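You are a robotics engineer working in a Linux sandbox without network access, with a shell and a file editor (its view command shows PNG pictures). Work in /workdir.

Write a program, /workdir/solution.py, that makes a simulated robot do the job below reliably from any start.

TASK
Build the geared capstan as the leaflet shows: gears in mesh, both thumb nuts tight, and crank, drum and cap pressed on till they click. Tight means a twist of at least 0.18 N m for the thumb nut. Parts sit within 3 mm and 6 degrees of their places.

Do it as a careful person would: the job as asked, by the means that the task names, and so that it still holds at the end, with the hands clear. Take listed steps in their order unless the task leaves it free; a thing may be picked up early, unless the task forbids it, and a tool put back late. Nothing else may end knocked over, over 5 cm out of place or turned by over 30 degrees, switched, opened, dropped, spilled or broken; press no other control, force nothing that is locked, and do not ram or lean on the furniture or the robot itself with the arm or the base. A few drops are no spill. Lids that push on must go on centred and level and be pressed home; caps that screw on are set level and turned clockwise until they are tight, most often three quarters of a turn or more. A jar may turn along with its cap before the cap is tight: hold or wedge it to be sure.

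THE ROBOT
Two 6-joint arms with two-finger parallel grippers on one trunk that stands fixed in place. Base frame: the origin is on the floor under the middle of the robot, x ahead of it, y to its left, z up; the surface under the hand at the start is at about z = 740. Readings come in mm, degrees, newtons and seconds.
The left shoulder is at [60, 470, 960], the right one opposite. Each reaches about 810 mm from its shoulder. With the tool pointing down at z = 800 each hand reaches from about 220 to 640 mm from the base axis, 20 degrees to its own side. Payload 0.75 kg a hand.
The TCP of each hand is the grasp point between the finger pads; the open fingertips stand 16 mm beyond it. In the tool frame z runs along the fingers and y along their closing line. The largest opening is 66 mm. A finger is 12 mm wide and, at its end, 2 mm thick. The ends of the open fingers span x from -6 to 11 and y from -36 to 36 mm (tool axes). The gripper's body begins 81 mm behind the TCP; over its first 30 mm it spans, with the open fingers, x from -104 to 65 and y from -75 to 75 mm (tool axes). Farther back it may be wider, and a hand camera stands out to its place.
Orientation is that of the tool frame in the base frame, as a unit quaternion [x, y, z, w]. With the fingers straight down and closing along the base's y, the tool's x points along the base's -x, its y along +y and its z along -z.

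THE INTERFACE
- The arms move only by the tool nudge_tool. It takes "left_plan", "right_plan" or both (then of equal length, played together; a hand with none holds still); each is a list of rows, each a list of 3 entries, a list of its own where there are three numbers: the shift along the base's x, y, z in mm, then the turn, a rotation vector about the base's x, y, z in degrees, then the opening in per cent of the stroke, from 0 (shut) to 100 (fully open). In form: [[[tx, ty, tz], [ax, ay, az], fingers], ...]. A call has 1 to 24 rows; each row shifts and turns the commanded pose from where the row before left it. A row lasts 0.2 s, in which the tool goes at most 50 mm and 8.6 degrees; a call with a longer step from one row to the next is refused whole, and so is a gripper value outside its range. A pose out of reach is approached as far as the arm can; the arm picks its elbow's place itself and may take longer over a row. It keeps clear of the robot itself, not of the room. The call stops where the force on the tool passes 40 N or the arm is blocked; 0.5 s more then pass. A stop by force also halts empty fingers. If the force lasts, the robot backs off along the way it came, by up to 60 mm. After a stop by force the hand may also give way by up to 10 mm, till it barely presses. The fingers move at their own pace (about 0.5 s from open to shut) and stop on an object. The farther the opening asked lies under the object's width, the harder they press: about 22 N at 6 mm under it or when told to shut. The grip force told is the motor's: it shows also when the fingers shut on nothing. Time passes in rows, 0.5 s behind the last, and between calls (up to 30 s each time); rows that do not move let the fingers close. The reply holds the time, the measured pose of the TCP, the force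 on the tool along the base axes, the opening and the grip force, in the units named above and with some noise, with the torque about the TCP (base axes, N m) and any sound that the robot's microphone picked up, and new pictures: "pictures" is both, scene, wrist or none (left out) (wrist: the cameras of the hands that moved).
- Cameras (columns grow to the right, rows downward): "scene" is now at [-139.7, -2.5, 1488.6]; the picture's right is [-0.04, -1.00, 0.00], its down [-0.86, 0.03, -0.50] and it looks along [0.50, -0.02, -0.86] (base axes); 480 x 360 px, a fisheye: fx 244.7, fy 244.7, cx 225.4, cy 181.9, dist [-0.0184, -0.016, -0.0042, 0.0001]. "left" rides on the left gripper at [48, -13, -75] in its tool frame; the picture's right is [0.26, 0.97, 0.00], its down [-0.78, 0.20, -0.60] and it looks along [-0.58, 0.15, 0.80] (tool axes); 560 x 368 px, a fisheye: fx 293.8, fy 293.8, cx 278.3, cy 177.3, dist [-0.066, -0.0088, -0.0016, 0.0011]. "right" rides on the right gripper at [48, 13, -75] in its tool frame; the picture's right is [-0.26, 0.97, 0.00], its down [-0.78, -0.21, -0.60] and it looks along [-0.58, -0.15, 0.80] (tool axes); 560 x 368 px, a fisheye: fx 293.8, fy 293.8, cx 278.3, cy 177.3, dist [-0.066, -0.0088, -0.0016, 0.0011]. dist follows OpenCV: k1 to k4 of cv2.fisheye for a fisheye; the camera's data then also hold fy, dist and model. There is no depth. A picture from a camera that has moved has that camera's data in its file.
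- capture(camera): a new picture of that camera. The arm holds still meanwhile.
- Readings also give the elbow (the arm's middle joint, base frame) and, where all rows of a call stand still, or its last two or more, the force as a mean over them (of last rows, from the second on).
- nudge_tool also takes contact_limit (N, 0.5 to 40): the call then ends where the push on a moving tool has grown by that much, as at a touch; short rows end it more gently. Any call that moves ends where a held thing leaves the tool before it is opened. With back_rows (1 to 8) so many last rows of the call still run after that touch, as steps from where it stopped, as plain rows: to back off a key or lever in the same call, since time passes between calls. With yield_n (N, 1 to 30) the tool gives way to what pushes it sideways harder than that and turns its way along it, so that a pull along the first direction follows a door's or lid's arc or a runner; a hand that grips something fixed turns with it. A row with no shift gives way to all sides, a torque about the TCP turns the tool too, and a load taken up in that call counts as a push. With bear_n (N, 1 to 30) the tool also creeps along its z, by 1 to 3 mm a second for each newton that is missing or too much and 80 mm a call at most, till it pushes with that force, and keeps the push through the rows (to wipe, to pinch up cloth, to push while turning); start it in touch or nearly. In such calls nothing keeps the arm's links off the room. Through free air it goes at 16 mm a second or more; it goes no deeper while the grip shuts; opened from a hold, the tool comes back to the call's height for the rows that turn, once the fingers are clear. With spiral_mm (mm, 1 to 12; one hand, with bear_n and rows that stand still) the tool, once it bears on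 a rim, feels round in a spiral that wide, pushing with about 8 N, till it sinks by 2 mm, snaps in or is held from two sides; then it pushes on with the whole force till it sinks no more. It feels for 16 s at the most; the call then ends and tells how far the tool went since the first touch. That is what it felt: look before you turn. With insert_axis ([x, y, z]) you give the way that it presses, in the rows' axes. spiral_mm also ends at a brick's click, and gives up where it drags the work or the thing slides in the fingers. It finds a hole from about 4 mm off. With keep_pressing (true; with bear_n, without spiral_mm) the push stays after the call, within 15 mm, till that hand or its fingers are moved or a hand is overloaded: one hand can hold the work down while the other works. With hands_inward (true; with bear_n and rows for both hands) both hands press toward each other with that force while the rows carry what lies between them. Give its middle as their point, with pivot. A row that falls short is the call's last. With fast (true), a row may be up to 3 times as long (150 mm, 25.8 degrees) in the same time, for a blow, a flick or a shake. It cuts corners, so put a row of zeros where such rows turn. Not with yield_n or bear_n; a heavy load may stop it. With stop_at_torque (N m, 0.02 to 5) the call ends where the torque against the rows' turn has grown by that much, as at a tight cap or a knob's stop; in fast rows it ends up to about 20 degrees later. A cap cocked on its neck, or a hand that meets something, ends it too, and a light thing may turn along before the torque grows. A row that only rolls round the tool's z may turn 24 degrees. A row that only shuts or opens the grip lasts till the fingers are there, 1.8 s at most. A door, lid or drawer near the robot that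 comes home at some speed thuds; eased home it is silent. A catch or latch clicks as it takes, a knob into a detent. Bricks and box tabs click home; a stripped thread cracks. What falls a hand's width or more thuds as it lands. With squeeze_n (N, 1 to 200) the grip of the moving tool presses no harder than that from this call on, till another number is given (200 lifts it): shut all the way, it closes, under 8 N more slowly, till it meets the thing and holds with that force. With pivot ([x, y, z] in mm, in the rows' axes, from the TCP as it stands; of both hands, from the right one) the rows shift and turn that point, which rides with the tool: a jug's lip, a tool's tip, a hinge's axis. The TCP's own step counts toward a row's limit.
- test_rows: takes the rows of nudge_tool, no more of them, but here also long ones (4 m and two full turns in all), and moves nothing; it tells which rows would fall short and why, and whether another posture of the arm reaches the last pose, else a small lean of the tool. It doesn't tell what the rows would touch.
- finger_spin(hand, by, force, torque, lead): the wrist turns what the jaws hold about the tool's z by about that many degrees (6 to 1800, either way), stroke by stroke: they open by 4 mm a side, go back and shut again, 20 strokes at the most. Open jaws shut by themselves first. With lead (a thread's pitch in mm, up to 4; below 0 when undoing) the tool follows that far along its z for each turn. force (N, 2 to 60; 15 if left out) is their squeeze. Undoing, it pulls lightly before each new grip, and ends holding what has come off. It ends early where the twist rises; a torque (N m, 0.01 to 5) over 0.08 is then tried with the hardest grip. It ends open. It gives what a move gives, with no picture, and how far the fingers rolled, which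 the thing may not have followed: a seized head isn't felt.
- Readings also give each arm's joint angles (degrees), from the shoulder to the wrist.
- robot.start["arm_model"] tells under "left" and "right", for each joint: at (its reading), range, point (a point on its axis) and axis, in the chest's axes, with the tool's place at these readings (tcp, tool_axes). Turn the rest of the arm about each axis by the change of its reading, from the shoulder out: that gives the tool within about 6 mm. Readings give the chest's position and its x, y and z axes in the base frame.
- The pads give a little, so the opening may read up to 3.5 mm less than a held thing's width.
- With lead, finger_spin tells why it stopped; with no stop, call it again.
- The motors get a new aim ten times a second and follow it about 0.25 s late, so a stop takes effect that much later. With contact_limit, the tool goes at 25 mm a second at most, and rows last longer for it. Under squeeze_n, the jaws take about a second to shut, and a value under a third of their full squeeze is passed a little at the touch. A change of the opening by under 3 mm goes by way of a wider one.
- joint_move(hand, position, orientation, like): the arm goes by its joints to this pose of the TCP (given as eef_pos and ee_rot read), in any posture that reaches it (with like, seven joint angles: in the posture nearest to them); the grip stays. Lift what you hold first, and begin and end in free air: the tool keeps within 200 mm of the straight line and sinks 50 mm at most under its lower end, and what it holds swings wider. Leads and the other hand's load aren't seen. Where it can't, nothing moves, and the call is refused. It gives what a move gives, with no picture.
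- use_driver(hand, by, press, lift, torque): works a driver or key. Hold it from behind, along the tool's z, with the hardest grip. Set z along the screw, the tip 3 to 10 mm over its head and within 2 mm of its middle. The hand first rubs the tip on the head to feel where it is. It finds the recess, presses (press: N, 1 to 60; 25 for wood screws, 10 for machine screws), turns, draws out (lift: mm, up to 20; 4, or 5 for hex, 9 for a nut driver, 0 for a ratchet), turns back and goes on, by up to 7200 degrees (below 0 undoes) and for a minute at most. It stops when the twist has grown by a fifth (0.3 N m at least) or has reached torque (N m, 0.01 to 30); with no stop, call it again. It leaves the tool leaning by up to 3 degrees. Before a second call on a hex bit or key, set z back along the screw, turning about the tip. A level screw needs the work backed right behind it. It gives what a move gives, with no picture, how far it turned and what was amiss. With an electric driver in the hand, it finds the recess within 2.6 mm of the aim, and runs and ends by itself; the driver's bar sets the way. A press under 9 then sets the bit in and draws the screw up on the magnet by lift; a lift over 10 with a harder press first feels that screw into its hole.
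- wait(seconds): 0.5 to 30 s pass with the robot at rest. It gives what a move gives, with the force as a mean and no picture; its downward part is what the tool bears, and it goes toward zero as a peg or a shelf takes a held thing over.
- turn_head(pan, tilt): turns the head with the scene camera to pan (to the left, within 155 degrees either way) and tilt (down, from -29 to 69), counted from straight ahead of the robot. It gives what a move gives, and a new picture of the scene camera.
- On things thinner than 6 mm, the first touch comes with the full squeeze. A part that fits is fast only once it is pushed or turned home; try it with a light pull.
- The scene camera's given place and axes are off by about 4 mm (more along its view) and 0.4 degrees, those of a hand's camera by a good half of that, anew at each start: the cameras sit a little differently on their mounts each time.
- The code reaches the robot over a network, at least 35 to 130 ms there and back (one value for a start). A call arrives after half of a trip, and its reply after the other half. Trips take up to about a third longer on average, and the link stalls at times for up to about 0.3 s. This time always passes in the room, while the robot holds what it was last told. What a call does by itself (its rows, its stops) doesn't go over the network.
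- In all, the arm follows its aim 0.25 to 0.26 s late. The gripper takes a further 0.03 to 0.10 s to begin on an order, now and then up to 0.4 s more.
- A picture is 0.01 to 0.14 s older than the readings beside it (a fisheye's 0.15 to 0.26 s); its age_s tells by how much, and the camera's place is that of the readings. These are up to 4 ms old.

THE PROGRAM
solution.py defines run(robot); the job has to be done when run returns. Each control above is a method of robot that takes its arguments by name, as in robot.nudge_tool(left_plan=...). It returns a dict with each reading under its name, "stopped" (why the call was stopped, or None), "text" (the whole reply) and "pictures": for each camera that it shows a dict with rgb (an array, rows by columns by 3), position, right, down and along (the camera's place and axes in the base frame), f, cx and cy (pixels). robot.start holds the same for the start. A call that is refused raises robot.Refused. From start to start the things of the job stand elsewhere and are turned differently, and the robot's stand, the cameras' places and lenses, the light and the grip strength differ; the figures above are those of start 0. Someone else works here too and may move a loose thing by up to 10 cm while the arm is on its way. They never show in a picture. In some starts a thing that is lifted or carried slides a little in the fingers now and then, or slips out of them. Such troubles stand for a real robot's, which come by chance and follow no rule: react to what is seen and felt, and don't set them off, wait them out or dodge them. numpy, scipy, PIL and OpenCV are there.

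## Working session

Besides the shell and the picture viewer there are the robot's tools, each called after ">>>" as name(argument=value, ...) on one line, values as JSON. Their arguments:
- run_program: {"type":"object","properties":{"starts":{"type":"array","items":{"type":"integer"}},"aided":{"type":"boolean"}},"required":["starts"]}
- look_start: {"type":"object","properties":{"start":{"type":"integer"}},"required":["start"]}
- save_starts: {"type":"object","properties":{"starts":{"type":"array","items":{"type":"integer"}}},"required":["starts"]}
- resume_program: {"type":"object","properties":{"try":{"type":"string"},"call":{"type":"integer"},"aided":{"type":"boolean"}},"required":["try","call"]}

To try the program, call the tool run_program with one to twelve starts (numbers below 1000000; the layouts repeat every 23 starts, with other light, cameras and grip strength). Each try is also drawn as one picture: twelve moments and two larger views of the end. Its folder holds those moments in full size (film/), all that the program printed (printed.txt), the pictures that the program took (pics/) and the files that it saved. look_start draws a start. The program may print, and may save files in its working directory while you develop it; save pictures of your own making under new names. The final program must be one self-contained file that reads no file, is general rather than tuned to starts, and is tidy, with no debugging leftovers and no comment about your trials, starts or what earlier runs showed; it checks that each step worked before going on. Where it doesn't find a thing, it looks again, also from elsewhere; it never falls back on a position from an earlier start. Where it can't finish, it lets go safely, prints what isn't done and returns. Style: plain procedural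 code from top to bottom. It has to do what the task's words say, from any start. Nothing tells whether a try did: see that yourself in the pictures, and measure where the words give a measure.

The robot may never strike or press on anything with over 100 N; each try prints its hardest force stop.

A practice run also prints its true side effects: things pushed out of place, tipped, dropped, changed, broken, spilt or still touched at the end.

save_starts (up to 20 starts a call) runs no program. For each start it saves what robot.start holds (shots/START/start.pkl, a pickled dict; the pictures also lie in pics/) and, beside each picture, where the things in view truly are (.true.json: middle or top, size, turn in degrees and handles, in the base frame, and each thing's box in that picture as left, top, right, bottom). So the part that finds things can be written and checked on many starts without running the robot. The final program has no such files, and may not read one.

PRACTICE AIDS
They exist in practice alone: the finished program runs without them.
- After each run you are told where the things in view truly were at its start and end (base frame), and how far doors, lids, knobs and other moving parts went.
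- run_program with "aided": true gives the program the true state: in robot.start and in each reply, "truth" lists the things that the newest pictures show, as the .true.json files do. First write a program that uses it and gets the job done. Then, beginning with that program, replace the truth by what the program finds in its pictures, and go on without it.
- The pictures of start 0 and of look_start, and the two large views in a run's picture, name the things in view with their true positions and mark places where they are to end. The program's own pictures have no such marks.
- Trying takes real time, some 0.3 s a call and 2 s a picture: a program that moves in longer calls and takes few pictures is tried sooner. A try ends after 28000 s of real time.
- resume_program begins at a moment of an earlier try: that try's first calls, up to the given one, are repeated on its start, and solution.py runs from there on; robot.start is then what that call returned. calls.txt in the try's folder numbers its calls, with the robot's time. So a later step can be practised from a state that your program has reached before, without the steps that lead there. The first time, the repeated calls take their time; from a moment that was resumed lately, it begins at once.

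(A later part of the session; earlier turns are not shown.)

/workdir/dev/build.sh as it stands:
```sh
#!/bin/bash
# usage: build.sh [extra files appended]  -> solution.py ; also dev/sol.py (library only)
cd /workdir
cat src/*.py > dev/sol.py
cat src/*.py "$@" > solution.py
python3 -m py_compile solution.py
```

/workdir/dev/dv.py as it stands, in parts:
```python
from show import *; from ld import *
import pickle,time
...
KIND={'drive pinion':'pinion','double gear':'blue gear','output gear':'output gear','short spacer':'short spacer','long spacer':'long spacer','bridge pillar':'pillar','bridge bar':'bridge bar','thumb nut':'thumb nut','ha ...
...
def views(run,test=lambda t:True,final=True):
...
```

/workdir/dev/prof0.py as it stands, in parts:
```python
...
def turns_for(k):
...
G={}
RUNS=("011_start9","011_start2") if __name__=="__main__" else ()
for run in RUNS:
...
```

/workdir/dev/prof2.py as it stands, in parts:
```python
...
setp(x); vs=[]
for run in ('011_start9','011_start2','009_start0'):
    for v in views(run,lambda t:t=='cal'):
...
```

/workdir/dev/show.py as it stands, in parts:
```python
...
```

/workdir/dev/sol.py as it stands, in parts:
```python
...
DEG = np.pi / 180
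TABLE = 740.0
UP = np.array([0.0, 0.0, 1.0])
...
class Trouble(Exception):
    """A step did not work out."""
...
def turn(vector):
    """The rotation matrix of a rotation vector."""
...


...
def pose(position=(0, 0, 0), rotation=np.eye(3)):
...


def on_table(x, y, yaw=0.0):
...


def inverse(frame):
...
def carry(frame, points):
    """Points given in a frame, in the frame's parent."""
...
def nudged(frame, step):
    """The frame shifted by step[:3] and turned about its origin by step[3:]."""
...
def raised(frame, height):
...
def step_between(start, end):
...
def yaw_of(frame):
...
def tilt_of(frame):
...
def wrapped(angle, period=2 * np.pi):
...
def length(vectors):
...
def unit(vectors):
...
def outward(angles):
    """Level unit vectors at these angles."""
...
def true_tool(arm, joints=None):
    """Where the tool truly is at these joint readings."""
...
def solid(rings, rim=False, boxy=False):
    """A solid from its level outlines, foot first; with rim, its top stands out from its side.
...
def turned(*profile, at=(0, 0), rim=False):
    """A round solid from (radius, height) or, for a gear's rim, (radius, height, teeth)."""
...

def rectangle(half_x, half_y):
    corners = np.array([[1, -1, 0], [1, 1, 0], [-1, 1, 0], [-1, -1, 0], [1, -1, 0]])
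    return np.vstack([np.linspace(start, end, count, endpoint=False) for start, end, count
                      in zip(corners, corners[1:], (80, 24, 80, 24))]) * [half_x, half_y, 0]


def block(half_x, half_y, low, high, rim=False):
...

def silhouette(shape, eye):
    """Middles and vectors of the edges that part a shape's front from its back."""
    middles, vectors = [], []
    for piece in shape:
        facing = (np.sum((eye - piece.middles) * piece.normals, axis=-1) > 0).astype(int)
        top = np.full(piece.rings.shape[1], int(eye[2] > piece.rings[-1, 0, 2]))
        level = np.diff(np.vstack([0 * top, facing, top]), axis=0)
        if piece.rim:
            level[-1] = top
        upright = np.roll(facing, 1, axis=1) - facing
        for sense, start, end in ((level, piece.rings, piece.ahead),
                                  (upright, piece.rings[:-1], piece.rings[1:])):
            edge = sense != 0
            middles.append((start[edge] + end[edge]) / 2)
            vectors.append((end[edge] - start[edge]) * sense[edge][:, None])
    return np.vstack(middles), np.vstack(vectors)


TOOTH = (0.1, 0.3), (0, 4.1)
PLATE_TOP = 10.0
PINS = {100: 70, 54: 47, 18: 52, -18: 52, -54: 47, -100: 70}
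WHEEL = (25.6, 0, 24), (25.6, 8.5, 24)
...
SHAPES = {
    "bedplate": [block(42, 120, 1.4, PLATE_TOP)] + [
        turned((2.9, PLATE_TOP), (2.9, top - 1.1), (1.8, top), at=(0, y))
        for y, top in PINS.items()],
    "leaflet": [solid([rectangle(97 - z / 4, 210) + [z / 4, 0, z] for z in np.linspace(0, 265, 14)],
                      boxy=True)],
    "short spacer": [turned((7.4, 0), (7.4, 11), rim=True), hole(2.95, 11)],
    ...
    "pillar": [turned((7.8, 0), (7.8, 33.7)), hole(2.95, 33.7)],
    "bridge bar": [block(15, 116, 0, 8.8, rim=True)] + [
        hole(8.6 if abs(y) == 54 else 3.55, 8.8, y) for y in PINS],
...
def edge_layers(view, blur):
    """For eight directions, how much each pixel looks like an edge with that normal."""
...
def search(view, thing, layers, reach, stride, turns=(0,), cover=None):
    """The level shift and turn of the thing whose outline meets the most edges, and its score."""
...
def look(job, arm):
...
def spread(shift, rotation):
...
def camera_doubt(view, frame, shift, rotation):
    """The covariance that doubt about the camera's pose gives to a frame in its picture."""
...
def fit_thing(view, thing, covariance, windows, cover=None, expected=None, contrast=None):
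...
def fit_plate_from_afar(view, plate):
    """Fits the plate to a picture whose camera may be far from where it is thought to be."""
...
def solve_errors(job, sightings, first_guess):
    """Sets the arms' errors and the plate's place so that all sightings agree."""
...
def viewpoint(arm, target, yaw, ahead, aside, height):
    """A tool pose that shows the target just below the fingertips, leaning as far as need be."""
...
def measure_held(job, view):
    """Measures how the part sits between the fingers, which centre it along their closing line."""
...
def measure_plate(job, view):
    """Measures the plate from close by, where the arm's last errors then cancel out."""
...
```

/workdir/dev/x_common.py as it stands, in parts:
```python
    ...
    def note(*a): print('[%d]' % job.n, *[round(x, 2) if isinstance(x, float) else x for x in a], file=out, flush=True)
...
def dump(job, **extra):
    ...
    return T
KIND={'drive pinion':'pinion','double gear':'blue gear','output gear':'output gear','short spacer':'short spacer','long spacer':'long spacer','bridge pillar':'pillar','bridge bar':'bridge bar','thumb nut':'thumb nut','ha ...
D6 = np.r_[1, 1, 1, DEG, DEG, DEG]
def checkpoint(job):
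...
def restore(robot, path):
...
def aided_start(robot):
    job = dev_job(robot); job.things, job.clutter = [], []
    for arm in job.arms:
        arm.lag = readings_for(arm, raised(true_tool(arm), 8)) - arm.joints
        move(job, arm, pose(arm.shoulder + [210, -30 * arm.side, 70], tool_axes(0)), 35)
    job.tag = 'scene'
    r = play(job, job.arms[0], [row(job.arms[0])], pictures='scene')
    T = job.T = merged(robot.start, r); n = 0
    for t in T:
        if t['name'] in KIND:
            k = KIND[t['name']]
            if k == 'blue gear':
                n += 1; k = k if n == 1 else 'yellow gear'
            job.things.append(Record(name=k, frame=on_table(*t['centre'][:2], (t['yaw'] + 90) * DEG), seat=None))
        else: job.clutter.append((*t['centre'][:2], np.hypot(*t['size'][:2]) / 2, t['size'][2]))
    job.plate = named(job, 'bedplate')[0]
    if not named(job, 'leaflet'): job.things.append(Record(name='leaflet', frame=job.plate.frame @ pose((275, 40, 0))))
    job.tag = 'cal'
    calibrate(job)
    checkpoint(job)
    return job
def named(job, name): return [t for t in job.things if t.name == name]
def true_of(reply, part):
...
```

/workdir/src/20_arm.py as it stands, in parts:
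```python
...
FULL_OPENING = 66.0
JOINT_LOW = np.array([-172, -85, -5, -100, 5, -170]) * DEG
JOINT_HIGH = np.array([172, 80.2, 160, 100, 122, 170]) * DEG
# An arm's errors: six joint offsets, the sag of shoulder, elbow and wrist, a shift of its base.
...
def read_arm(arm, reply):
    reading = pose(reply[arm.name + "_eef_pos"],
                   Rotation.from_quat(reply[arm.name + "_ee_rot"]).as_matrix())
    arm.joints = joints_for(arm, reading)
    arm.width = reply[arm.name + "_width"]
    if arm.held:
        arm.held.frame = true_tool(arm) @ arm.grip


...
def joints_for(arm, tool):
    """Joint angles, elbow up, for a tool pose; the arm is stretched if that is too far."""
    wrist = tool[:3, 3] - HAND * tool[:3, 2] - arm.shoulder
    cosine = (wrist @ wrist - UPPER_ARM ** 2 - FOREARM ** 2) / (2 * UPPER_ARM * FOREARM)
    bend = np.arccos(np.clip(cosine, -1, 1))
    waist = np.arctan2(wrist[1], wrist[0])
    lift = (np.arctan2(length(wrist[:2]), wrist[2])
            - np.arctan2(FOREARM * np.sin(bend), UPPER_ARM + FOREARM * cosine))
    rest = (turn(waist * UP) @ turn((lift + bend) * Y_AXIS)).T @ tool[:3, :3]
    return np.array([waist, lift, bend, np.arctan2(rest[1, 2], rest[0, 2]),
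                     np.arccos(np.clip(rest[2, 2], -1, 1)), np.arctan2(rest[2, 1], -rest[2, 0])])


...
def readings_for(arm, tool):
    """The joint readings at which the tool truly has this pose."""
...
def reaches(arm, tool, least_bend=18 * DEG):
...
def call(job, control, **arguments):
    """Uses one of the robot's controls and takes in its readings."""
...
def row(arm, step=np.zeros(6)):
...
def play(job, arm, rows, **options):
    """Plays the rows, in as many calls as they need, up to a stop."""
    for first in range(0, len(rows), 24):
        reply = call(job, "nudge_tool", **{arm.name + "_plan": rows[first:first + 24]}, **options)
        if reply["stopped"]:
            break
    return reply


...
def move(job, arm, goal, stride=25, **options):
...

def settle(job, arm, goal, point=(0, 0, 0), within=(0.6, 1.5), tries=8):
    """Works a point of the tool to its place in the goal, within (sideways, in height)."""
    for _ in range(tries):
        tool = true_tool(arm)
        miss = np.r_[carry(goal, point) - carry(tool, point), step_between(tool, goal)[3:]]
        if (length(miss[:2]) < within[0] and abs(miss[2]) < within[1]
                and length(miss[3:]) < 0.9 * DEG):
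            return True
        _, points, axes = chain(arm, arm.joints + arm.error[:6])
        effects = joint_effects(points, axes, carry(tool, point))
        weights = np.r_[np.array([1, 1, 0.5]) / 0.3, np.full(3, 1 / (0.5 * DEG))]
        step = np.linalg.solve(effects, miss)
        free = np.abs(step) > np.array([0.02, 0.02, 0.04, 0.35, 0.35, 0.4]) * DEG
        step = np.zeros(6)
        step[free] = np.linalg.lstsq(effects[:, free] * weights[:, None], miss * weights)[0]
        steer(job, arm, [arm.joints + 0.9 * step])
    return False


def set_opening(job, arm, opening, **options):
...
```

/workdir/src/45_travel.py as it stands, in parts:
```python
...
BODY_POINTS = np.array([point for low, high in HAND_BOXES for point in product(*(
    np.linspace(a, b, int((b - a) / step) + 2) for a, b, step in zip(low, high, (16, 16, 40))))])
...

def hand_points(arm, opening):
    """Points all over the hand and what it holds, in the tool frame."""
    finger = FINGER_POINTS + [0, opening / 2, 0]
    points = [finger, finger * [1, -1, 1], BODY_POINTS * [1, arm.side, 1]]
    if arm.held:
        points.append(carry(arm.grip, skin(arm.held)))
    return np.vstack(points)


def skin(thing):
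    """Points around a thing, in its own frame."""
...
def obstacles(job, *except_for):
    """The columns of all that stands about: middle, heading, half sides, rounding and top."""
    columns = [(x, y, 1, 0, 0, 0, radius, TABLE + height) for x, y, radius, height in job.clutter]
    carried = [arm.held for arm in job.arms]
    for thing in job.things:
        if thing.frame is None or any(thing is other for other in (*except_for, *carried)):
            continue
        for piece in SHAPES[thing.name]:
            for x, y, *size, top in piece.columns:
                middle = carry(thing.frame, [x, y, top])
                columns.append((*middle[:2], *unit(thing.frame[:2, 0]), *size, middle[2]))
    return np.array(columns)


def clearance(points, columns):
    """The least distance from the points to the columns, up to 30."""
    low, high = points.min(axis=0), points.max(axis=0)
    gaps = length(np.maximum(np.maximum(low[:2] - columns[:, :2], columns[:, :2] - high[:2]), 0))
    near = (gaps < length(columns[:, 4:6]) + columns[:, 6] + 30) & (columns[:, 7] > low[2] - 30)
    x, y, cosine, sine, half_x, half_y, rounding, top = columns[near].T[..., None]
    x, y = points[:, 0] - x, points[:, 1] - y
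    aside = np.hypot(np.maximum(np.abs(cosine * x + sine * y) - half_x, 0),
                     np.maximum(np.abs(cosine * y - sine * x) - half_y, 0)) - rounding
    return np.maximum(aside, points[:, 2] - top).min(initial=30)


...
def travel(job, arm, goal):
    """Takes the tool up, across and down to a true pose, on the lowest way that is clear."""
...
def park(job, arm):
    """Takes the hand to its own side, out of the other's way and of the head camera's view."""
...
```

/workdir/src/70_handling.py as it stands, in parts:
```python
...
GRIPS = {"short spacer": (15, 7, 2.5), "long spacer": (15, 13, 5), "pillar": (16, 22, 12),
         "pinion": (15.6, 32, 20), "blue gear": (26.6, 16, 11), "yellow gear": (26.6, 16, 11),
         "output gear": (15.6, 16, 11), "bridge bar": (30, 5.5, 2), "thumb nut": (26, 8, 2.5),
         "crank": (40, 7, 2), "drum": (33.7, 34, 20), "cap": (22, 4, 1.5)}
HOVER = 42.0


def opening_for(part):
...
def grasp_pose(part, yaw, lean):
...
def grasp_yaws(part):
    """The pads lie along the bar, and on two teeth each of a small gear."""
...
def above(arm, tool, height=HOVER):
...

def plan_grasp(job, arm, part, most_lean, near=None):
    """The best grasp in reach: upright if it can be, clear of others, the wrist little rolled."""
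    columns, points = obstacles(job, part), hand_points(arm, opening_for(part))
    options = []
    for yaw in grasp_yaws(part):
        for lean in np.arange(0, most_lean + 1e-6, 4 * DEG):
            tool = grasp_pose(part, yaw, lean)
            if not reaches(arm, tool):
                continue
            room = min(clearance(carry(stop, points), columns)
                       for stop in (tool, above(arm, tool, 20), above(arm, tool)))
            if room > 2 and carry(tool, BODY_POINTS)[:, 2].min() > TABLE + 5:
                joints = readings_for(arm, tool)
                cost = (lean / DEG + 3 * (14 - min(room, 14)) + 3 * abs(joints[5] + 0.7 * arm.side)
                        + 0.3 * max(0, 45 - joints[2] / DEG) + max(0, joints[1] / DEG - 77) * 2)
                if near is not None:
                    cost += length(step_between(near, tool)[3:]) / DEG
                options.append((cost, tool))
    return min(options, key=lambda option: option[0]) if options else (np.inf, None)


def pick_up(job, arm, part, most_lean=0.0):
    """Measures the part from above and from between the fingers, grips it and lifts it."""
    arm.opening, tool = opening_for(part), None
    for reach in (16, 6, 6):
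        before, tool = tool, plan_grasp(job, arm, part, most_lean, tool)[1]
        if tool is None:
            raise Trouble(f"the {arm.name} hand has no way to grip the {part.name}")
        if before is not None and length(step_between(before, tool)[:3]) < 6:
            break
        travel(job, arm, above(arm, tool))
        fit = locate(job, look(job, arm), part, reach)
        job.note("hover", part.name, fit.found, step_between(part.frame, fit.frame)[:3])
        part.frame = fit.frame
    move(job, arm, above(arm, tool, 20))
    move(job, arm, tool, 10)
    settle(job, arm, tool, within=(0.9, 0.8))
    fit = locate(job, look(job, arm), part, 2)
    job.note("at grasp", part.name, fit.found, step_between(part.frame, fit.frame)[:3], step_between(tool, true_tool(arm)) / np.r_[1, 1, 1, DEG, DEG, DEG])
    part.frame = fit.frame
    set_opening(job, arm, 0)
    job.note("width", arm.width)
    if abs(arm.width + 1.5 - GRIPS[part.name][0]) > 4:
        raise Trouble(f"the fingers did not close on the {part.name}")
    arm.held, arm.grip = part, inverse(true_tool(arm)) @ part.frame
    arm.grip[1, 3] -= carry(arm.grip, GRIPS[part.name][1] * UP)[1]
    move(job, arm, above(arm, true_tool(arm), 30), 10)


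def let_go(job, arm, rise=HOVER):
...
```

View /workdir/runs/012_start0/film.png

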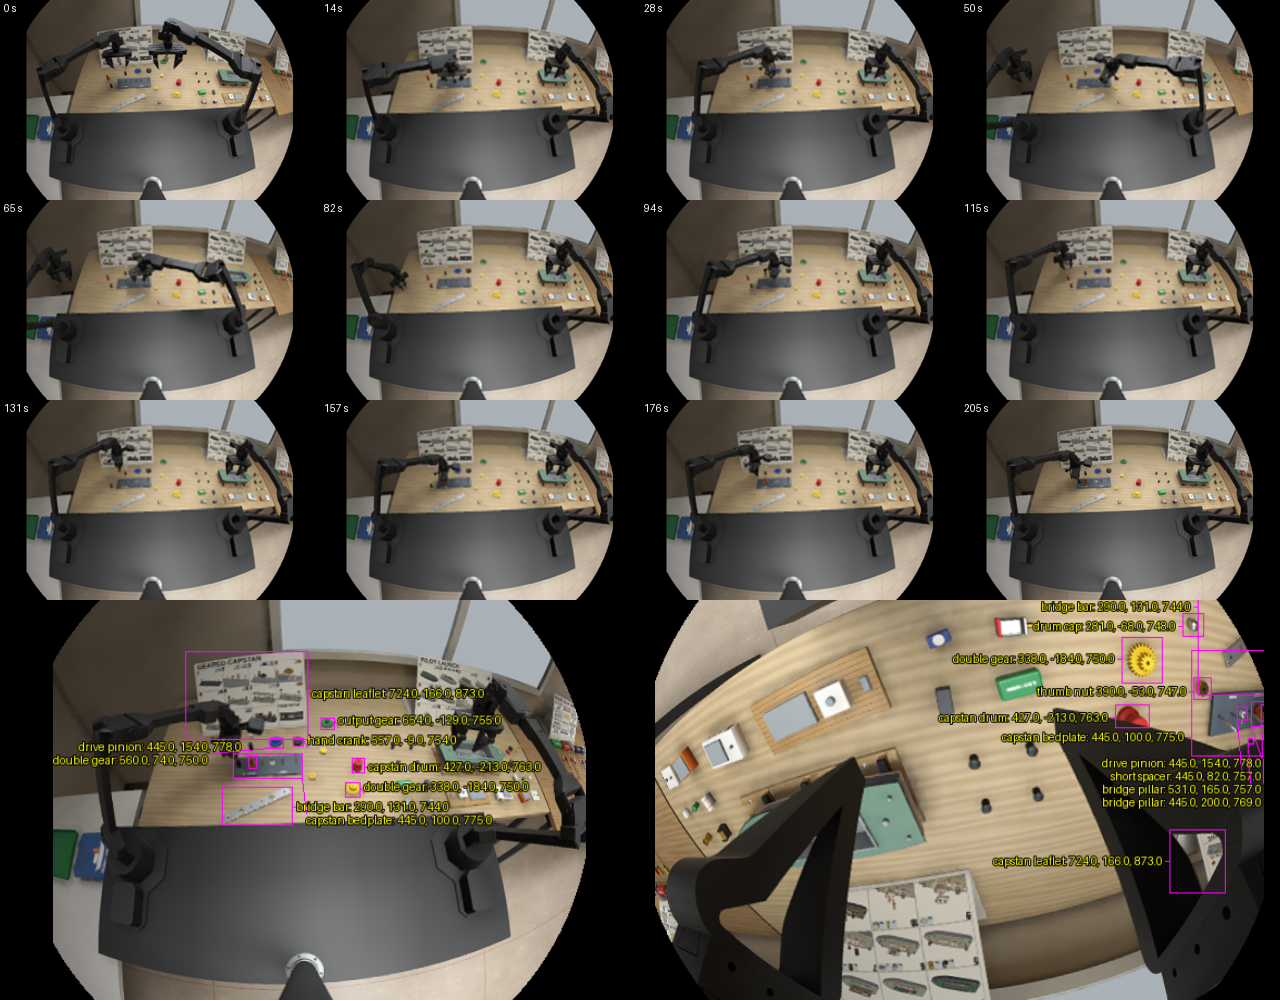

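```bash
cd /workdir; python3 - <<'E'
p='src/30_shapes.py'; s=open(p).read()
s=s.replace('''PLATE_TOP = 10.0
PINS = {100: 70, 54: 47, 18: 52, -18: 52, -54: 47, -100: 70}''','''PLATE_TOP = 12.0
PINS = {100: 69.5, 54: 47.3, 18: 52.3, -18: 52.3, -54: 47.3, -100: 69.5}''')
s=s.replace('''    "bedplate": [block(42, 120, 1.4, PLATE_TOP)] + [
        turned((2.9, PLATE_TOP), (2.9, top - 1.1), (1.8, top), at=(0, y))
        for y, top in PINS.items()],''','''    "bedplate": [block((42, 120, 3.4), (42, 120, 10.2), (40.2, 118.2, PLATE_TOP))] + [
        turned((2.85, PLATE_TOP), (2.85, top - 1), (2.2, top), at=(0, y))
        for y, top in PINS.items()],''')
s=s.replace('''[solid([rectangle(97 - z / 4, 210) + [z / 4, 0, z] for z in np.linspace(0, 265, 14)],
                      boxy=True)],''','''[block(*((97 - z / 4, 210, z) for z in np.linspace(0, 265, 14)), slant=0.25)],''')
s=s.replace('block(15, 116, 0, 8.8, rim=True)','block((15, 116, 0), (15, 116, 8.8), rim=True)')
a=s.index('def rectangle('); b=s.index('def silhouette(')
s=s[:a]+'''def block(*profile, slant=0, rim=False):
    """A solid from rectangles (half x, half y, height), which may move along x with height."""
    corners = np.array([[1, -1, 0], [1, 1, 0], [-1, 1, 0], [-1, -1, 0], [1, -1, 0]])
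    square = np.vstack([np.linspace(start, end, count, endpoint=False)
                        for start, end, count in zip(corners, corners[1:], (80, 24, 80, 24))])
    return solid([square * [half_x, half_y, 0] + [slant * height, 0, height]
                  for half_x, half_y, height in profile], rim, True)


'''+s[b:]
open(p,'w').write(s)
E
dev/build.sh; cd dev; cat > recal.py <<'E'
import sol
from dv import *
runs=('011_start9','011_start2','009_start0','009_start6','012_start0')
J=[]
for run in runs:
    V=views(run,lambda t:t=='cal'); arms={}
    S=[]
    for v in V:
        v.arm=arms.setdefault(v.arm.name,v.arm)
        f=fit_thing(v,Record(name='bedplate',frame=end(run)['plate']),spread(3,1),(6,3,2,1.5))
        if f.found<.7: continue
        d=np.linalg.inv(f.evidence+np.linalg.inv(spread(30,10)))*2+camera_doubt(v,f.frame,.4,.12)
        S.append((v,inverse(v.frame)@f.frame,np.linalg.cholesky(np.linalg.inv(d)).T))
    job=Record(arms=list(arms.values()),plate=Record(frame=end(run)['plate'])); J.append((job,S,np.r_[job.plate.frame[:2,3],0],[a.mount.copy() for a in job.arms]))
def trial(d,show=False):
    chi=[];E=[];M=[]
    for job,S,g,ms in J:
        for a,m in zip(job.arms,ms): a.mount=nudged(pose(rotation=turn(d[3:]))@m,np.r_[d[:3],0,0,0])
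        solve_errors(job,S,g)
        for v,seen,w in S:
            s=step_between(job.plate.frame,true_tool(v.arm,v.joints)@v.arm.mount@seen); chi.append(((w@s)**2).sum()); M.append(s)
        E+=[a.error for a in job.arms]
    E=np.array(E)
    if show: print('rms',np.sqrt(np.mean(np.square(M),0))/np.r_[1,1,1,DEG,DEG,DEG]); print('mean',E.mean(0)[:9]/DEG,E.mean(0)[9:]); print('sd',E.std(0)[:9]/DEG,E.std(0)[9:])
    return np.sum(np.minimum(chi,30)),len(chi)
print(trial(np.zeros(6),True))
for i,s in ((0,1.5),(1,1.5),(2,2),(3,.3*DEG),(4,.3*DEG)):
    print(i,[round(trial(np.eye(6)[i]*s*k)[0],1) for k in (-1,1)])
trial(np.zeros(6))
from prof0 import turns_for
Z={}
for run,(job,S,g,ms) in zip(runs[:2],J):
    for v in views(run,lambda t:t not in('cal','hand','scene')):
        a=[a for a in job.arms if a.name==v.arm.name][0]; v.frame=true_tool(a,v.joints)@a.mount
        *n,x,y,yaw=v.tag.split(); k=KIND[' '.join(n)]
        th=Record(name=k,frame=on_table(float(x),float(y),(float(yaw)+90)*DEG*(k=='bridge bar')))
        th.frame=search(v,th,edge_layers(v,1),9,1,turns_for(k))[1]; f=fit_thing(v,th,spread([5,5,5],[.3,.3,5]),(5,3,2,1.5))
        Z.setdefault((run[-1],v.tag),[]).append(f.frame[:3,3]-[float(x),float(y),TABLE])
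for k,l in Z.items(): print(k,*np.round(l,1))
E
python3 recal.py
```

```text
rms [0.43 0.41 0.62 0.12 0.27 0.09]
mean [-0.53 -0.8   0.24  1.4   0.35 -1.16  0.44 -0.01 -0.02] [ 0.61  0.03 -2.81]
sd [0.19 0.33 0.31 0.91 1.08 1.57 0.17 0.06 0.06] [0.75 1.9  1.32]
(np.float64(275.8910794356191), 72)
0 [np.float64(397.6), np.float64(473.1)]
1 [np.float64(440.2), np.float64(396.4)]
2 [np.float64(304.9), np.float64(274.8)]
3 [np.float64(382.9), np.float64(437.2)]
4 [np.float64(366.1), np.float64(386.0)]
('9', 'drive pinion 599 80 -143') [ 1.7  0.9 -1.4] [ 1.4  0.8 -0.3] [ 1.4  1.6 -0.7]
('9', 'double gear 384 366 -48') [ 0.6  0.3 -0.9]
('9', 'short spacer 339 94 -101') [ 0.9  0.4 -0.5] [ 1.   0.3 -1.1]
('9', 'long spacer 274 324 159') [ 0.6  0.2 -1.6]
('9', 'bridge pillar 265 369 -38') [ 1.5  0.1 -3.2]
('9', 'bridge bar 271 171 -91') [ 0.8  0.3 -2. ]
('9', 'double gear 309 -92 174') [1.1 1.  0.7]
('9', 'output gear 544 -83 -48') [0.9 2.4 0.1] [0.5 2.3 0.4] [0.6 2.  0.2]
('9', 'thumb nut 355 -164 -158') [ 2.   2.5 -1.5]
('9', 'thumb nut 244 -82 -165') [ 1.6  1.6 -2.2]
('9', 'hand crank 416 -103 -101') [0.6 1.9 0.3] [0.8 1.5 0.4] [1.2 1.6 0.4]
('9', 'capstan drum 536 -160 116') [ 1.2  1.9 -0.1] [0.5 1.6 0.5] [0.6 1.6 0.9]
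('9', 'drum cap 418 -331 167') [ 2.7  2.1 -9.2]
('2', 'drive pinion 497 288 -27') [ 2.5 -3.  -0.3] [ 3.3 -3.6 -1.1] [ 3.  -2.7 -1.2]
('2', 'double gear 586 37 23') [ 1.5 -3.3  0.3] [ 2.  -3.4  0.2] [ 1.7 -3.1  0.4]
('2', 'short spacer 294 368 154') [ 2.9 -1.1 -0.5]
('2', 'long spacer 525 127 17') [ 2.1 -3.2 -1. ] [ 2.5 -3.4 -1.9] [ 1.4 -3.  -0.4]
('2', 'bridge pillar 575 297 3') [ 3.5 -3.3 -1.2] [ 3.6 -2.6 -0.9]
('2', 'bridge pillar 441 355 34') [ 3.8 -2.1 -1.4]
('2', 'bridge bar 286 158 -100') [ 1.6 -0.1 -1.1]
('2', 'double gear 575 -156 116') [ 0.5 -1.8  0.3] [ 0.3 -1.8  0.3] [ 0.3 -1.7  0.5]
('2', 'output gear 537 -49 156') [ 1.  -1.3  0.2] [ 1.  -1.5  0.4] [ 1.  -1.3  0.3]
('2', 'thumb nut 238 -229 -79') [ 0.3  0.7 -2.2]
('2', 'thumb nut 260 -129 -162') [ 0.3  0.5 -1.2]
('2', 'hand crank 416 -302 -121') [-0.9 -0.8  0.3]
('2', 'capstan drum 393 -169 -64') [ 0.1 -0.4 -0.1] [ 0.7 -0.9 -0.3] [ 0.8 -0.5 -0.3]
('2', 'drum cap 599 -302 6') [ 0.3 -1.3 -6.5] [ 0.8 -2.2 -3. ] [-4.2 -3.8  6.7]
```

```bash
cd /workdir; python3 - <<'E'
p='src/20_arm.py'; s=open(p).read()
s=s.replace("JOINT_LOW = np.array([-172, -85, -5, -100, 5, -170]) * DEG\nJOINT_HIGH = np.array([172, 80.2, 160, 100, 122, 170]) * DEG",
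"JOINT_LOW = np.array([-172, -85, -5, -60, -90, -170]) * DEG\nJOINT_HIGH = np.array([172, 80.2, 160, 60, 122, 170]) * DEG")
s=s.replace('''    return np.array([waist, lift, bend, np.arctan2(rest[1, 2], rest[0, 2]),
                     np.arccos(np.clip(rest[2, 2], -1, 1)), np.arctan2(rest[2, 1], -rest[2, 0])])''',
'''    twist = wrapped(np.arctan2(rest[1, 2], rest[0, 2]), np.pi)
    rest = turn(-twist * UP) @ rest
    return np.array([waist, lift, bend, twist, np.arctan2(rest[0, 2], rest[2, 2]),
                     np.arctan2(rest[1, 0], rest[1, 1])])''')
s=s.replace("def settle(job, arm, goal, point=(0, 0, 0), within=(0.6, 1.5), tries=8):","def settle(job, arm, goal, point=(0, 0, 0), within=(1, 1, 0.9), tries=4):")
s=s.replace("within (sideways, in height).","within (aside, up, degrees).")
s=s.replace("and length(miss[3:]) < 0.9 * DEG):","and length(miss[3:]) < within[2] * DEG):")
s=s.replace("np.full(3, 1 / (0.5 * DEG))]","np.full(3, 2 / (within[2] * DEG))]")
s=s.replace("free = np.abs(step) > np.array([0.02, 0.02, 0.04, 0.35, 0.35, 0.4]) * DEG","free = np.abs(step) > np.r_[0.02, 0.02, 0.04, np.full(3, 0.4 * within[2])] * DEG")
open(p,'w').write(s)
p='src/70_handling.py'; s=open(p).read()
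s=s.replace("settle(job, arm, tool, within=(0.9, 0.8))","settle(job, arm, tool, within=(1.2, 0.8, 1.2))")
s=s.replace('''"cap": (22, 4, 1.5)}''','''"cap": (22, 4, 1.5),
         "stud": (5.7, 45, 36)}''')
s=s.replace('''def plan_grasp(job, arm, part, most_lean, near=None):''','''def room_for(arm, tool, points, columns):
    """The hand's clearance at a pose and on its way down to it."""
    if not reaches(arm, tool) or carry(tool, BODY_POINTS)[:, 2].min() < TABLE + 5:
        return -np.inf
    return min(clearance(carry(stop, points), columns)
               for stop in (tool, above(arm, tool, 20), above(arm, tool)))


def strain(arm, tool):
    """A cost for postures that are stretched or twisted."""
    joints = readings_for(arm, tool) / DEG
    return (0.05 * abs(joints[5] + 40 * arm.side) + 0.1 * abs(joints[3])
            + 0.3 * max(0, 45 - joints[2]) + 2 * max(0, joints[1] - 77))


def plan_grasp(job, arm, part, most_lean, near=None):''')
a=s.index('    columns, points = obstacles(job, part), hand_points'); b=s.index('def pick_up(')
s=s[:a]+'''    columns, points = obstacles(job, part), hand_points(arm, opening_for(part), holding=False)
    best = np.inf, None
    for lean, yaw in product(np.arange(0, most_lean + 1e-6, 4 * DEG), grasp_yaws(part)):
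        if lean / DEG > best[0]:
            break
        tool = grasp_pose(part, yaw, lean)
        room = room_for(arm, tool, points, columns)
        if room > 2:
            cost = lean / DEG + 3 * max(14 - room, 0) + strain(arm, tool)
            if near is not None:
                cost += length(step_between(near, tool)[3:]) / DEG
            if cost < best[0]:
                best = cost, tool
    return best


'''+s[b:]
s+='''

def holding_at(arm, position, heading):
    """The tool pose, looking along heading, that holds its part upright with its foot here."""
    tool = inverse(arm.grip)
    tool = pose(position, turn((heading - heading_of(tool)) * UP)) @ tool
    return tool


def heading_of(tool):
    return np.arctan2(-tool[0, 1], tool[1, 1])


def plan_set_down(job, arm):
    """Where to put the held part so that the building arm gets at it as well as may be."""
    part, columns = arm.held, obstacles(job)
    points, radius = hand_points(arm, GRIPS[part.name][0] + 12), length(skin(part)[:, :2]).max()
    spots = job.table_spots
    room = np.array([clearance(spot[None], columns, 80) for spot in spots]) - radius
    costs = (0.5 * np.maximum(length((spots - job.builder.shoulder)[:, :2]) - 545, 0)
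             + np.maximum(40 - room, 0) + 0.03 * length(spots - part.frame[:3, 3]))
    in_reach = length((spots - arm.shoulder)[:, :2]) < 730
    best = np.inf, None
    for index in sorted(np.flatnonzero((room > 14) & in_reach), key=lambda index: costs[index]):
        if costs[index] > best[0] - 15:
            break
        cost, tool = np.inf, None
        for heading in np.arange(0, 360, 15) * DEG:
            option = holding_at(arm, spots[index], heading)
            space = room_for(arm, option, points, columns)
            if space > 5 and 3 * max(14 - space, 0) + strain(arm, option) < cost:
                cost, tool = 3 * max(14 - space, 0) + strain(arm, option), option
        if cost + costs[index] < best[0]:
            there = Record(name=part.name, frame=tool @ arm.grip)
            cost += costs[index] + min(plan_grasp(job, job.builder, there, 0)[0], 60)
            if cost < best[0]:
                best = cost, tool
    if best[1] is None:
        raise Trouble(f"there is no free place for the {part.name}")
    return best[1]


def set_down(job, arm):
    """Stands the held part on the table."""
    tool = plan_set_down(job, arm)
    spot, heading = (tool @ arm.grip)[:3, 3], heading_of(tool)
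    travel(job, arm, above(arm, tool, 25))
    check_grip(job, look(job, arm))
    tool = holding_at(arm, spot, heading)
    move(job, arm, raised(tool, 2), 8)
    for press in (1, 3, 5):
        move(job, arm, raised(tool, -press), touching=True)
        if arm.held.frame[2, 3] < TABLE + 0.8:
            break
    part = arm.held
    job.note("set down", part.name, part.frame[:3, 3], tilt_of(part.frame) / DEG, press)
    part.frame = on_table(*part.frame[:2, 3], yaw_of(part.frame))
    let_go(job, arm)


def check_grip(job, view):
    arm = view.arm
    fit = measure_held(job, view)
    grip = inverse(true_tool(arm)) @ fit.frame
    job.note("held", arm.held.name, fit.found, step_between(arm.grip, grip) / np.r_[1, 1, 1, DEG, DEG, DEG])
    arm.grip, arm.held.frame = grip, fit.frame


def bring(job, part):
    """Moves a part, by either arm, until the building arm can grip it from straight above."""
    for _ in range(4):
        if plan_grasp(job, job.builder, part, 0)[0] < 45:
            return
        shift(job, part)


def shift(job, part):
    arm = min(job.arms, key=lambda arm: plan_grasp(job, arm, part, MOST_LEAN)[0]
              - 12 * (arm is job.builder))
    make_way(job, arm)
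    pick_up(job, arm, part, MOST_LEAN)
    set_down(job, arm)


def make_way(job, arm):
    for other in job.arms:
        if other is not arm:
            park(job, other)
'''
s=s.replace("HOVER = 42.0","HOVER = 42.0\nMOST_LEAN = 56 * DEG")
open(p,'w').write(s)
p='src/45_travel.py'; s=open(p).read()
s=s.replace("def hand_points(arm, opening):","def hand_points(arm, opening, holding=True):").replace("    if arm.held:\n        points.append","    if arm.held and holding:\n        points.append")
s=s.replace('''def clearance(points, columns):
    """The least distance from the points to the columns, up to 30."""''','''def clearance(points, columns, most=30):
    """The least distance from the points to the columns."""''')
s=s.replace("    near = (gaps < length(columns[:, 4:6]) + columns[:, 6] + 30) & (columns[:, 7] > low[2] - 30)","    near = np.maximum(gaps - length(columns[:, 4:6]) - columns[:, 6], low[2] - columns[:, 7]) < most")
s=s.replace(".min(initial=30)",".min(initial=most)")
s=s.replace('''    return np.array(columns)
''','''    columns = np.array(columns)
    for thing in except_for:
        columns = columns[length(columns[:, :2] - thing.frame[:2, 3]) > 1]
    return columns
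''')
open(p,'w').write(s)
E
cat > src/80_build.py <<'E'


# ---------------------------------------------------------------- building

# The leaflet's steps: the part, its pin's y on the plate, the pin's tip and the part's seat.
STEPS = [("short spacer", -18, 52.3, 12), ("long spacer", -54, 47.3, 12),
         ("pinion", 54, 47.3, 12), ("blue gear", 18, 52.3, 12),
         ("yellow gear", -18, 52.3, 23), ("output gear", -54, 47.3, 34),
         ("pillar", 100, 69.5, 12), ("pillar", -100, 69.5, 12), ("bridge bar", 0, 69.5, 46),
         ("thumb nut", 100, 69.5, 55), ("thumb nut", -100, 69.5, 55),
         ("crank", 54, 64.8, 55.5), ("drum", -54, 64.8, 55.5), ("cap", -54, 101.5, 93.5)]


def far_stud(plate_frame):
    return Record(name="stud", frame=plate_frame @ pose((0, -100, 0)))


def dragged(frame, shift):
    """About where the plate ends when its far stud is pulled by a level shift."""
    for _ in range(10):
        aside, along, _ = frame[:3, :3].T @ shift / 10
        frame = frame @ pose((0.36 * aside, along, 0), turn(aside / 156 * UP))
    return frame


def view_plate(job):
    arm = job.builder
    travel(job, arm, viewpoint(arm, job.plate.frame[:3, 3], -25 * DEG, 0, 0, 230))
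    view = look(job, arm)
    fit = fit_plate_from_afar(view, job.plate)
    job.note("view plate", fit.found, step_between(job.plate.frame, fit.frame) / np.r_[1, 1, 1, DEG, DEG, DEG])
    job.plate.frame = on_table(*fit.frame[:2, 3], yaw_of(fit.frame))


def draw_plate_near(job):
    """Slides the plate by its far stud until the builder can stand upright over that stud."""
    arm, plate = job.builder, job.plate
    stud = far_stud(plate.frame)
    excess = length((stud.frame[:3, 3] - arm.shoulder)[:2]) - 572
    if excess < 10:
        return
    inward = np.arctan2(*(arm.shoulder - stud.frame[:3, 3])[1::-1])
    columns, options = obstacles(job, plate), []
    for angle in np.arange(-40, 41, 5) * DEG:
        shift = outward(inward + angle) * min(excess, 62) / np.cos(angle)
        end = dragged(plate.frame, shift)
        moved = step_between(plate.frame, end)
        cost = (2 * max(10 - clearance(carry(end, skin(plate)), columns), 0) + 0.1 * length(shift)
                + 5 * max(length(moved[:2]) - 40, 0) + 5 * max(abs(moved[5]) / DEG - 22, 0))
        options.append((cost, shift))
    cost, shift = min(options, key=lambda option: option[0])
    job.note("drag", cost, shift)
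    tool = plan_grasp(job, arm, stud, MOST_LEAN)[1]
    arm.opening = opening_for(stud)
    travel(job, arm, above(arm, tool))
    move(job, arm, tool, 10)
    settle(job, arm, tool, within=(1.5, 2, 2))
    set_opening(job, arm, 0)
    goal = aim = nudged(true_tool(arm), np.r_[shift, 0, 0, 0])
    for _ in range(6):
        move(job, arm, aim, 6, touching=True)
        miss = step_between(true_tool(arm), goal)[:3]
        job.note("dragging", miss, arm.width)
        if miss @ unit(shift) < 4 and length(miss[:2]) < 9:
            break
        aim = nudged(aim, np.r_[0.8 * miss, 0, 0, 0])
    move(job, arm, true_tool(arm))
    plate.frame = dragged(plate.frame, (shift - miss) * [1, 1, 0])
    set_opening(job, arm, opening_for(stud))
    move(job, arm, above(arm, true_tool(arm)), 12)
    arm.opening = FULL_OPENING
    view_plate(job)


def over_pin(job, arm, y, height, twist=0.0):
    """The tool pose that holds its part on a pin's line, the fingers across the row of pins."""
    local = holding_at(arm, (0, y, height), -90 * DEG + twist)
    if arm.held.name == "bridge bar":
        local = pose((0, y, height), turn(-wrapped(yaw_of(local @ arm.grip), np.pi) * UP)) @ pose(
            (0, -y, -height)) @ local
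    return job.plate.frame @ local


def line_up(job, arm, y, tip, twist=0.0):
    travel(job, arm, over_pin(job, arm, y, tip + 22))
    view = look(job, arm)
    check_grip(job, view)
    fit = measure_plate(job, view)
    job.note("plate", fit.found, fit.extent, step_between(job.plate.frame, fit.frame) / np.r_[1, 1, 1, DEG, DEG, DEG])
    put_plate(job, fit.frame)
    goal = over_pin(job, arm, y, tip + 2.5, twist)
    move(job, arm, goal, 5)
    settle(job, arm, goal, arm.grip[:3, 3], (1, 1.5, 0.4 if arm.held.name == "bridge bar" else 0.9))


def put_plate(job, frame):
    job.plate.frame = frame
    for thing in job.things:
        if thing.seat is not None:
            thing.frame = frame @ thing.seat
E
cat >> dev/x_common.py <<'E'
def aided_more(job):
    job.builder = job.arms[0]
    c = job.plate.frame[:3, 3]
    job.table_spots = np.array([(x, y, TABLE) for x in np.arange(c[0] - 195, 700, 12) for y in np.arange(-300, c[1] + 420, 12)])
    for t in job.things: t.seat = getattr(t, 'seat', None)
    if length(named(job, 'blue gear')[0].frame[:2, 3] - job.builder.shoulder[:2]) > length(named(job, 'yellow gear')[0].frame[:2, 3] - job.builder.shoulder[:2]):
        a, b = named(job, 'blue gear')[0], named(job, 'yellow gear')[0]; a.name, b.name = b.name, a.name
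def local(job, part): return carry(inverse(job.plate.frame), part.frame[:3, 3])
def tell(job, arm, r, what):
    extra = [l for l in r['text'].split('\n') if not l.startswith(('left_', 'right_', 'chest', 'head', 'clock', 'left joints', 'truth', 'stopped'))]
    job.note(what, 't', r['clock'], local(job, arm.held) if arm.held else true_tool(arm)[:3, 3], 'F', r[arm.name + '_wrist_force'], 'M', r[arm.name + '_moment'], 'w', arm.width, (r['stopped'] or '')[:100], str(extra)[:300])
E
cat > dev/x_ins.py <<'E'
def run(robot):
    import os
    if 0: job = restore(robot, '')
    else:
        job = aided_start(robot); aided_more(job); job.step = 0
    L = job.builder
    try:
        if job.step == 0: job.tag = 'drag'; draw_plate_near(job)
        while job.step < len(STEPS):
            name, y, tip, seat = STEPS[job.step]
            job.tag = name; job.note('=====', name)
            if not L.held:
                part = min([t for t in named(job, name) if t.seat is None], key=lambda t: length(t.frame[:3, 3] - L.shoulder))
                bring(job, part); make_way(job, L)
                pick_up(job, L, part)
                line_up(job, L, y, tip); checkpoint(job)
            part = L.held
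            tell(job, L, job.LOG[-1][1], 'lined')
            r = call(job, 'nudge_tool', left_plan=[row(L)] * 3, bear_n=8, spiral_mm=4); L.lag *= 0; tell(job, L, r, 'spiral')
            look(job, L); job.note(true_of(job.LOG[-1][1], part))
            if name == 'thumb nut':
                checkpoint(job)
                r = call(job, 'finger_spin', hand='left', by=1800, torque=0.25, lead=1); tell(job, L, r, 'spin')
            if name in ('crank', 'drum', 'cap'):
                r = call(job, 'nudge_tool', left_plan=[row(L)] * 10, bear_n=25); tell(job, L, r, 'press')
            part.seat = inverse(job.plate.frame) @ part.frame; part.seat = pose((0, y, seat), turn(yaw_of(part.seat) * UP))
            L.held = None; put_plate(job, job.plate.frame)
            r = set_opening(job, L, GRIPS[name][0] + 12); tell(job, L, r, 'open')
            move(job, L, above(L, true_tool(L)), 12)
            look(job, L); job.note(true_of(job.LOG[-1][1], part))
            job.step += 1; checkpoint(job)
    finally:
        dump(job)
E
dev/build.sh dev/x_common.py dev/x_ins.py
```

```text
(no output)
```

>>> run_program(starts=[0], aided=true)

```text
start 0: the program crashed; ended at 210 s after 116 calls; force stops 0; side effects: none; picture: runs/013_start0/film.png
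truly, at the start (base frame, mm): drive pinion middle [499.0, 296.0, 766.0], turned 101.0 degrees; double gear middle [560.0, 74.0, 750.0], turned -122.0 degrees; double gear middle [338.0, -184.0, 750.0], turned -10.0 degrees; output gear middle [654.0, -129.0, 755.0], turned -44.0 degrees; short spacer middle [427.0, 482.0, 745.0], turned 41.0 degrees; long spacer middle [592.0, 168.0, 751.0], turned -11.0 degrees; bridge pillar middle [531.0, 165.0, 757.0], turned 109.0 degrees; bridge pillar middle [420.0, 258.0, 757.0], turned 25.0 degrees; bridge bar middle [290.0, 131.0, 744.0], turned -64.0 degrees; thumb nut middle [501.0, -101.0, 747.0], turned 5.0 degrees; thumb nut middle [390.0, -53.0, 747.0], turned 23.0 degrees; hand crank middle [557.0, -9.0, 754.0], turned 88.0 degrees; capstan drum middle [427.0, -213.0, 763.0], turned -134.0 degrees; drum cap middle [281.0, -68.0, 748.0], turned -72.0 degrees; capstan bedplate middle [445.0, 100.0, 775.0], turned -90.0 degrees; capstan leaflet middle [724.0, 166.0, 873.0], turned -87.0 degrees
truly, at the end (base frame, mm): drive pinion middle [553.0, 236.0, 766.0], turned 101.0 degrees; double gear middle [560.0, 74.0, 750.0], turned -122.0 degrees; double gear middle [338.0, -184.0, 750.0], turned -10.0 degrees; output gear middle [654.0, -129.0, 755.0], turned -44.0 degrees; short spacer middle [424.0, 90.0, 757.0], turned -97.0 degrees; long spacer middle [417.0, 55.0, 763.0], turned -144.0 degrees; bridge pillar middle [531.0, 165.0, 757.0], turned 109.0 degrees; bridge pillar middle [420.0, 258.0, 757.0], turned 25.0 degrees; bridge bar middle [290.0, 131.0, 744.0], turned -64.0 degrees; thumb nut middle [390.0, -53.0, 747.0], turned 23.0 degrees; hand crank middle [557.0, -9.0, 754.0], turned 88.0 degrees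; capstan drum middle [427.0, -213.0, 763.0], turned -134.0 degrees; drum cap middle [281.0, -68.0, 748.0], turned -72.0 degrees; capstan bedplate middle [427.0, 108.0, 775.0], turned -100.0 degrees; capstan leaflet middle [724.0, 166.0, 873.0], turned -87.0 degrees; steering servo middle [265.0, -450.0, 753.0], turned -82.0 degrees
Traceback (most recent call last):
  File "solution.py", line 1262, in run
    pick_up(job, L, part)
    ~~~~~~~^^^^^^^^^^^^^^
  File "solution.py", line 977, in pick_up
    raise Trouble(f"the fingers did not close on the {part.name}")
<run_path>.Trouble: the fingers did not close on the pinion
```

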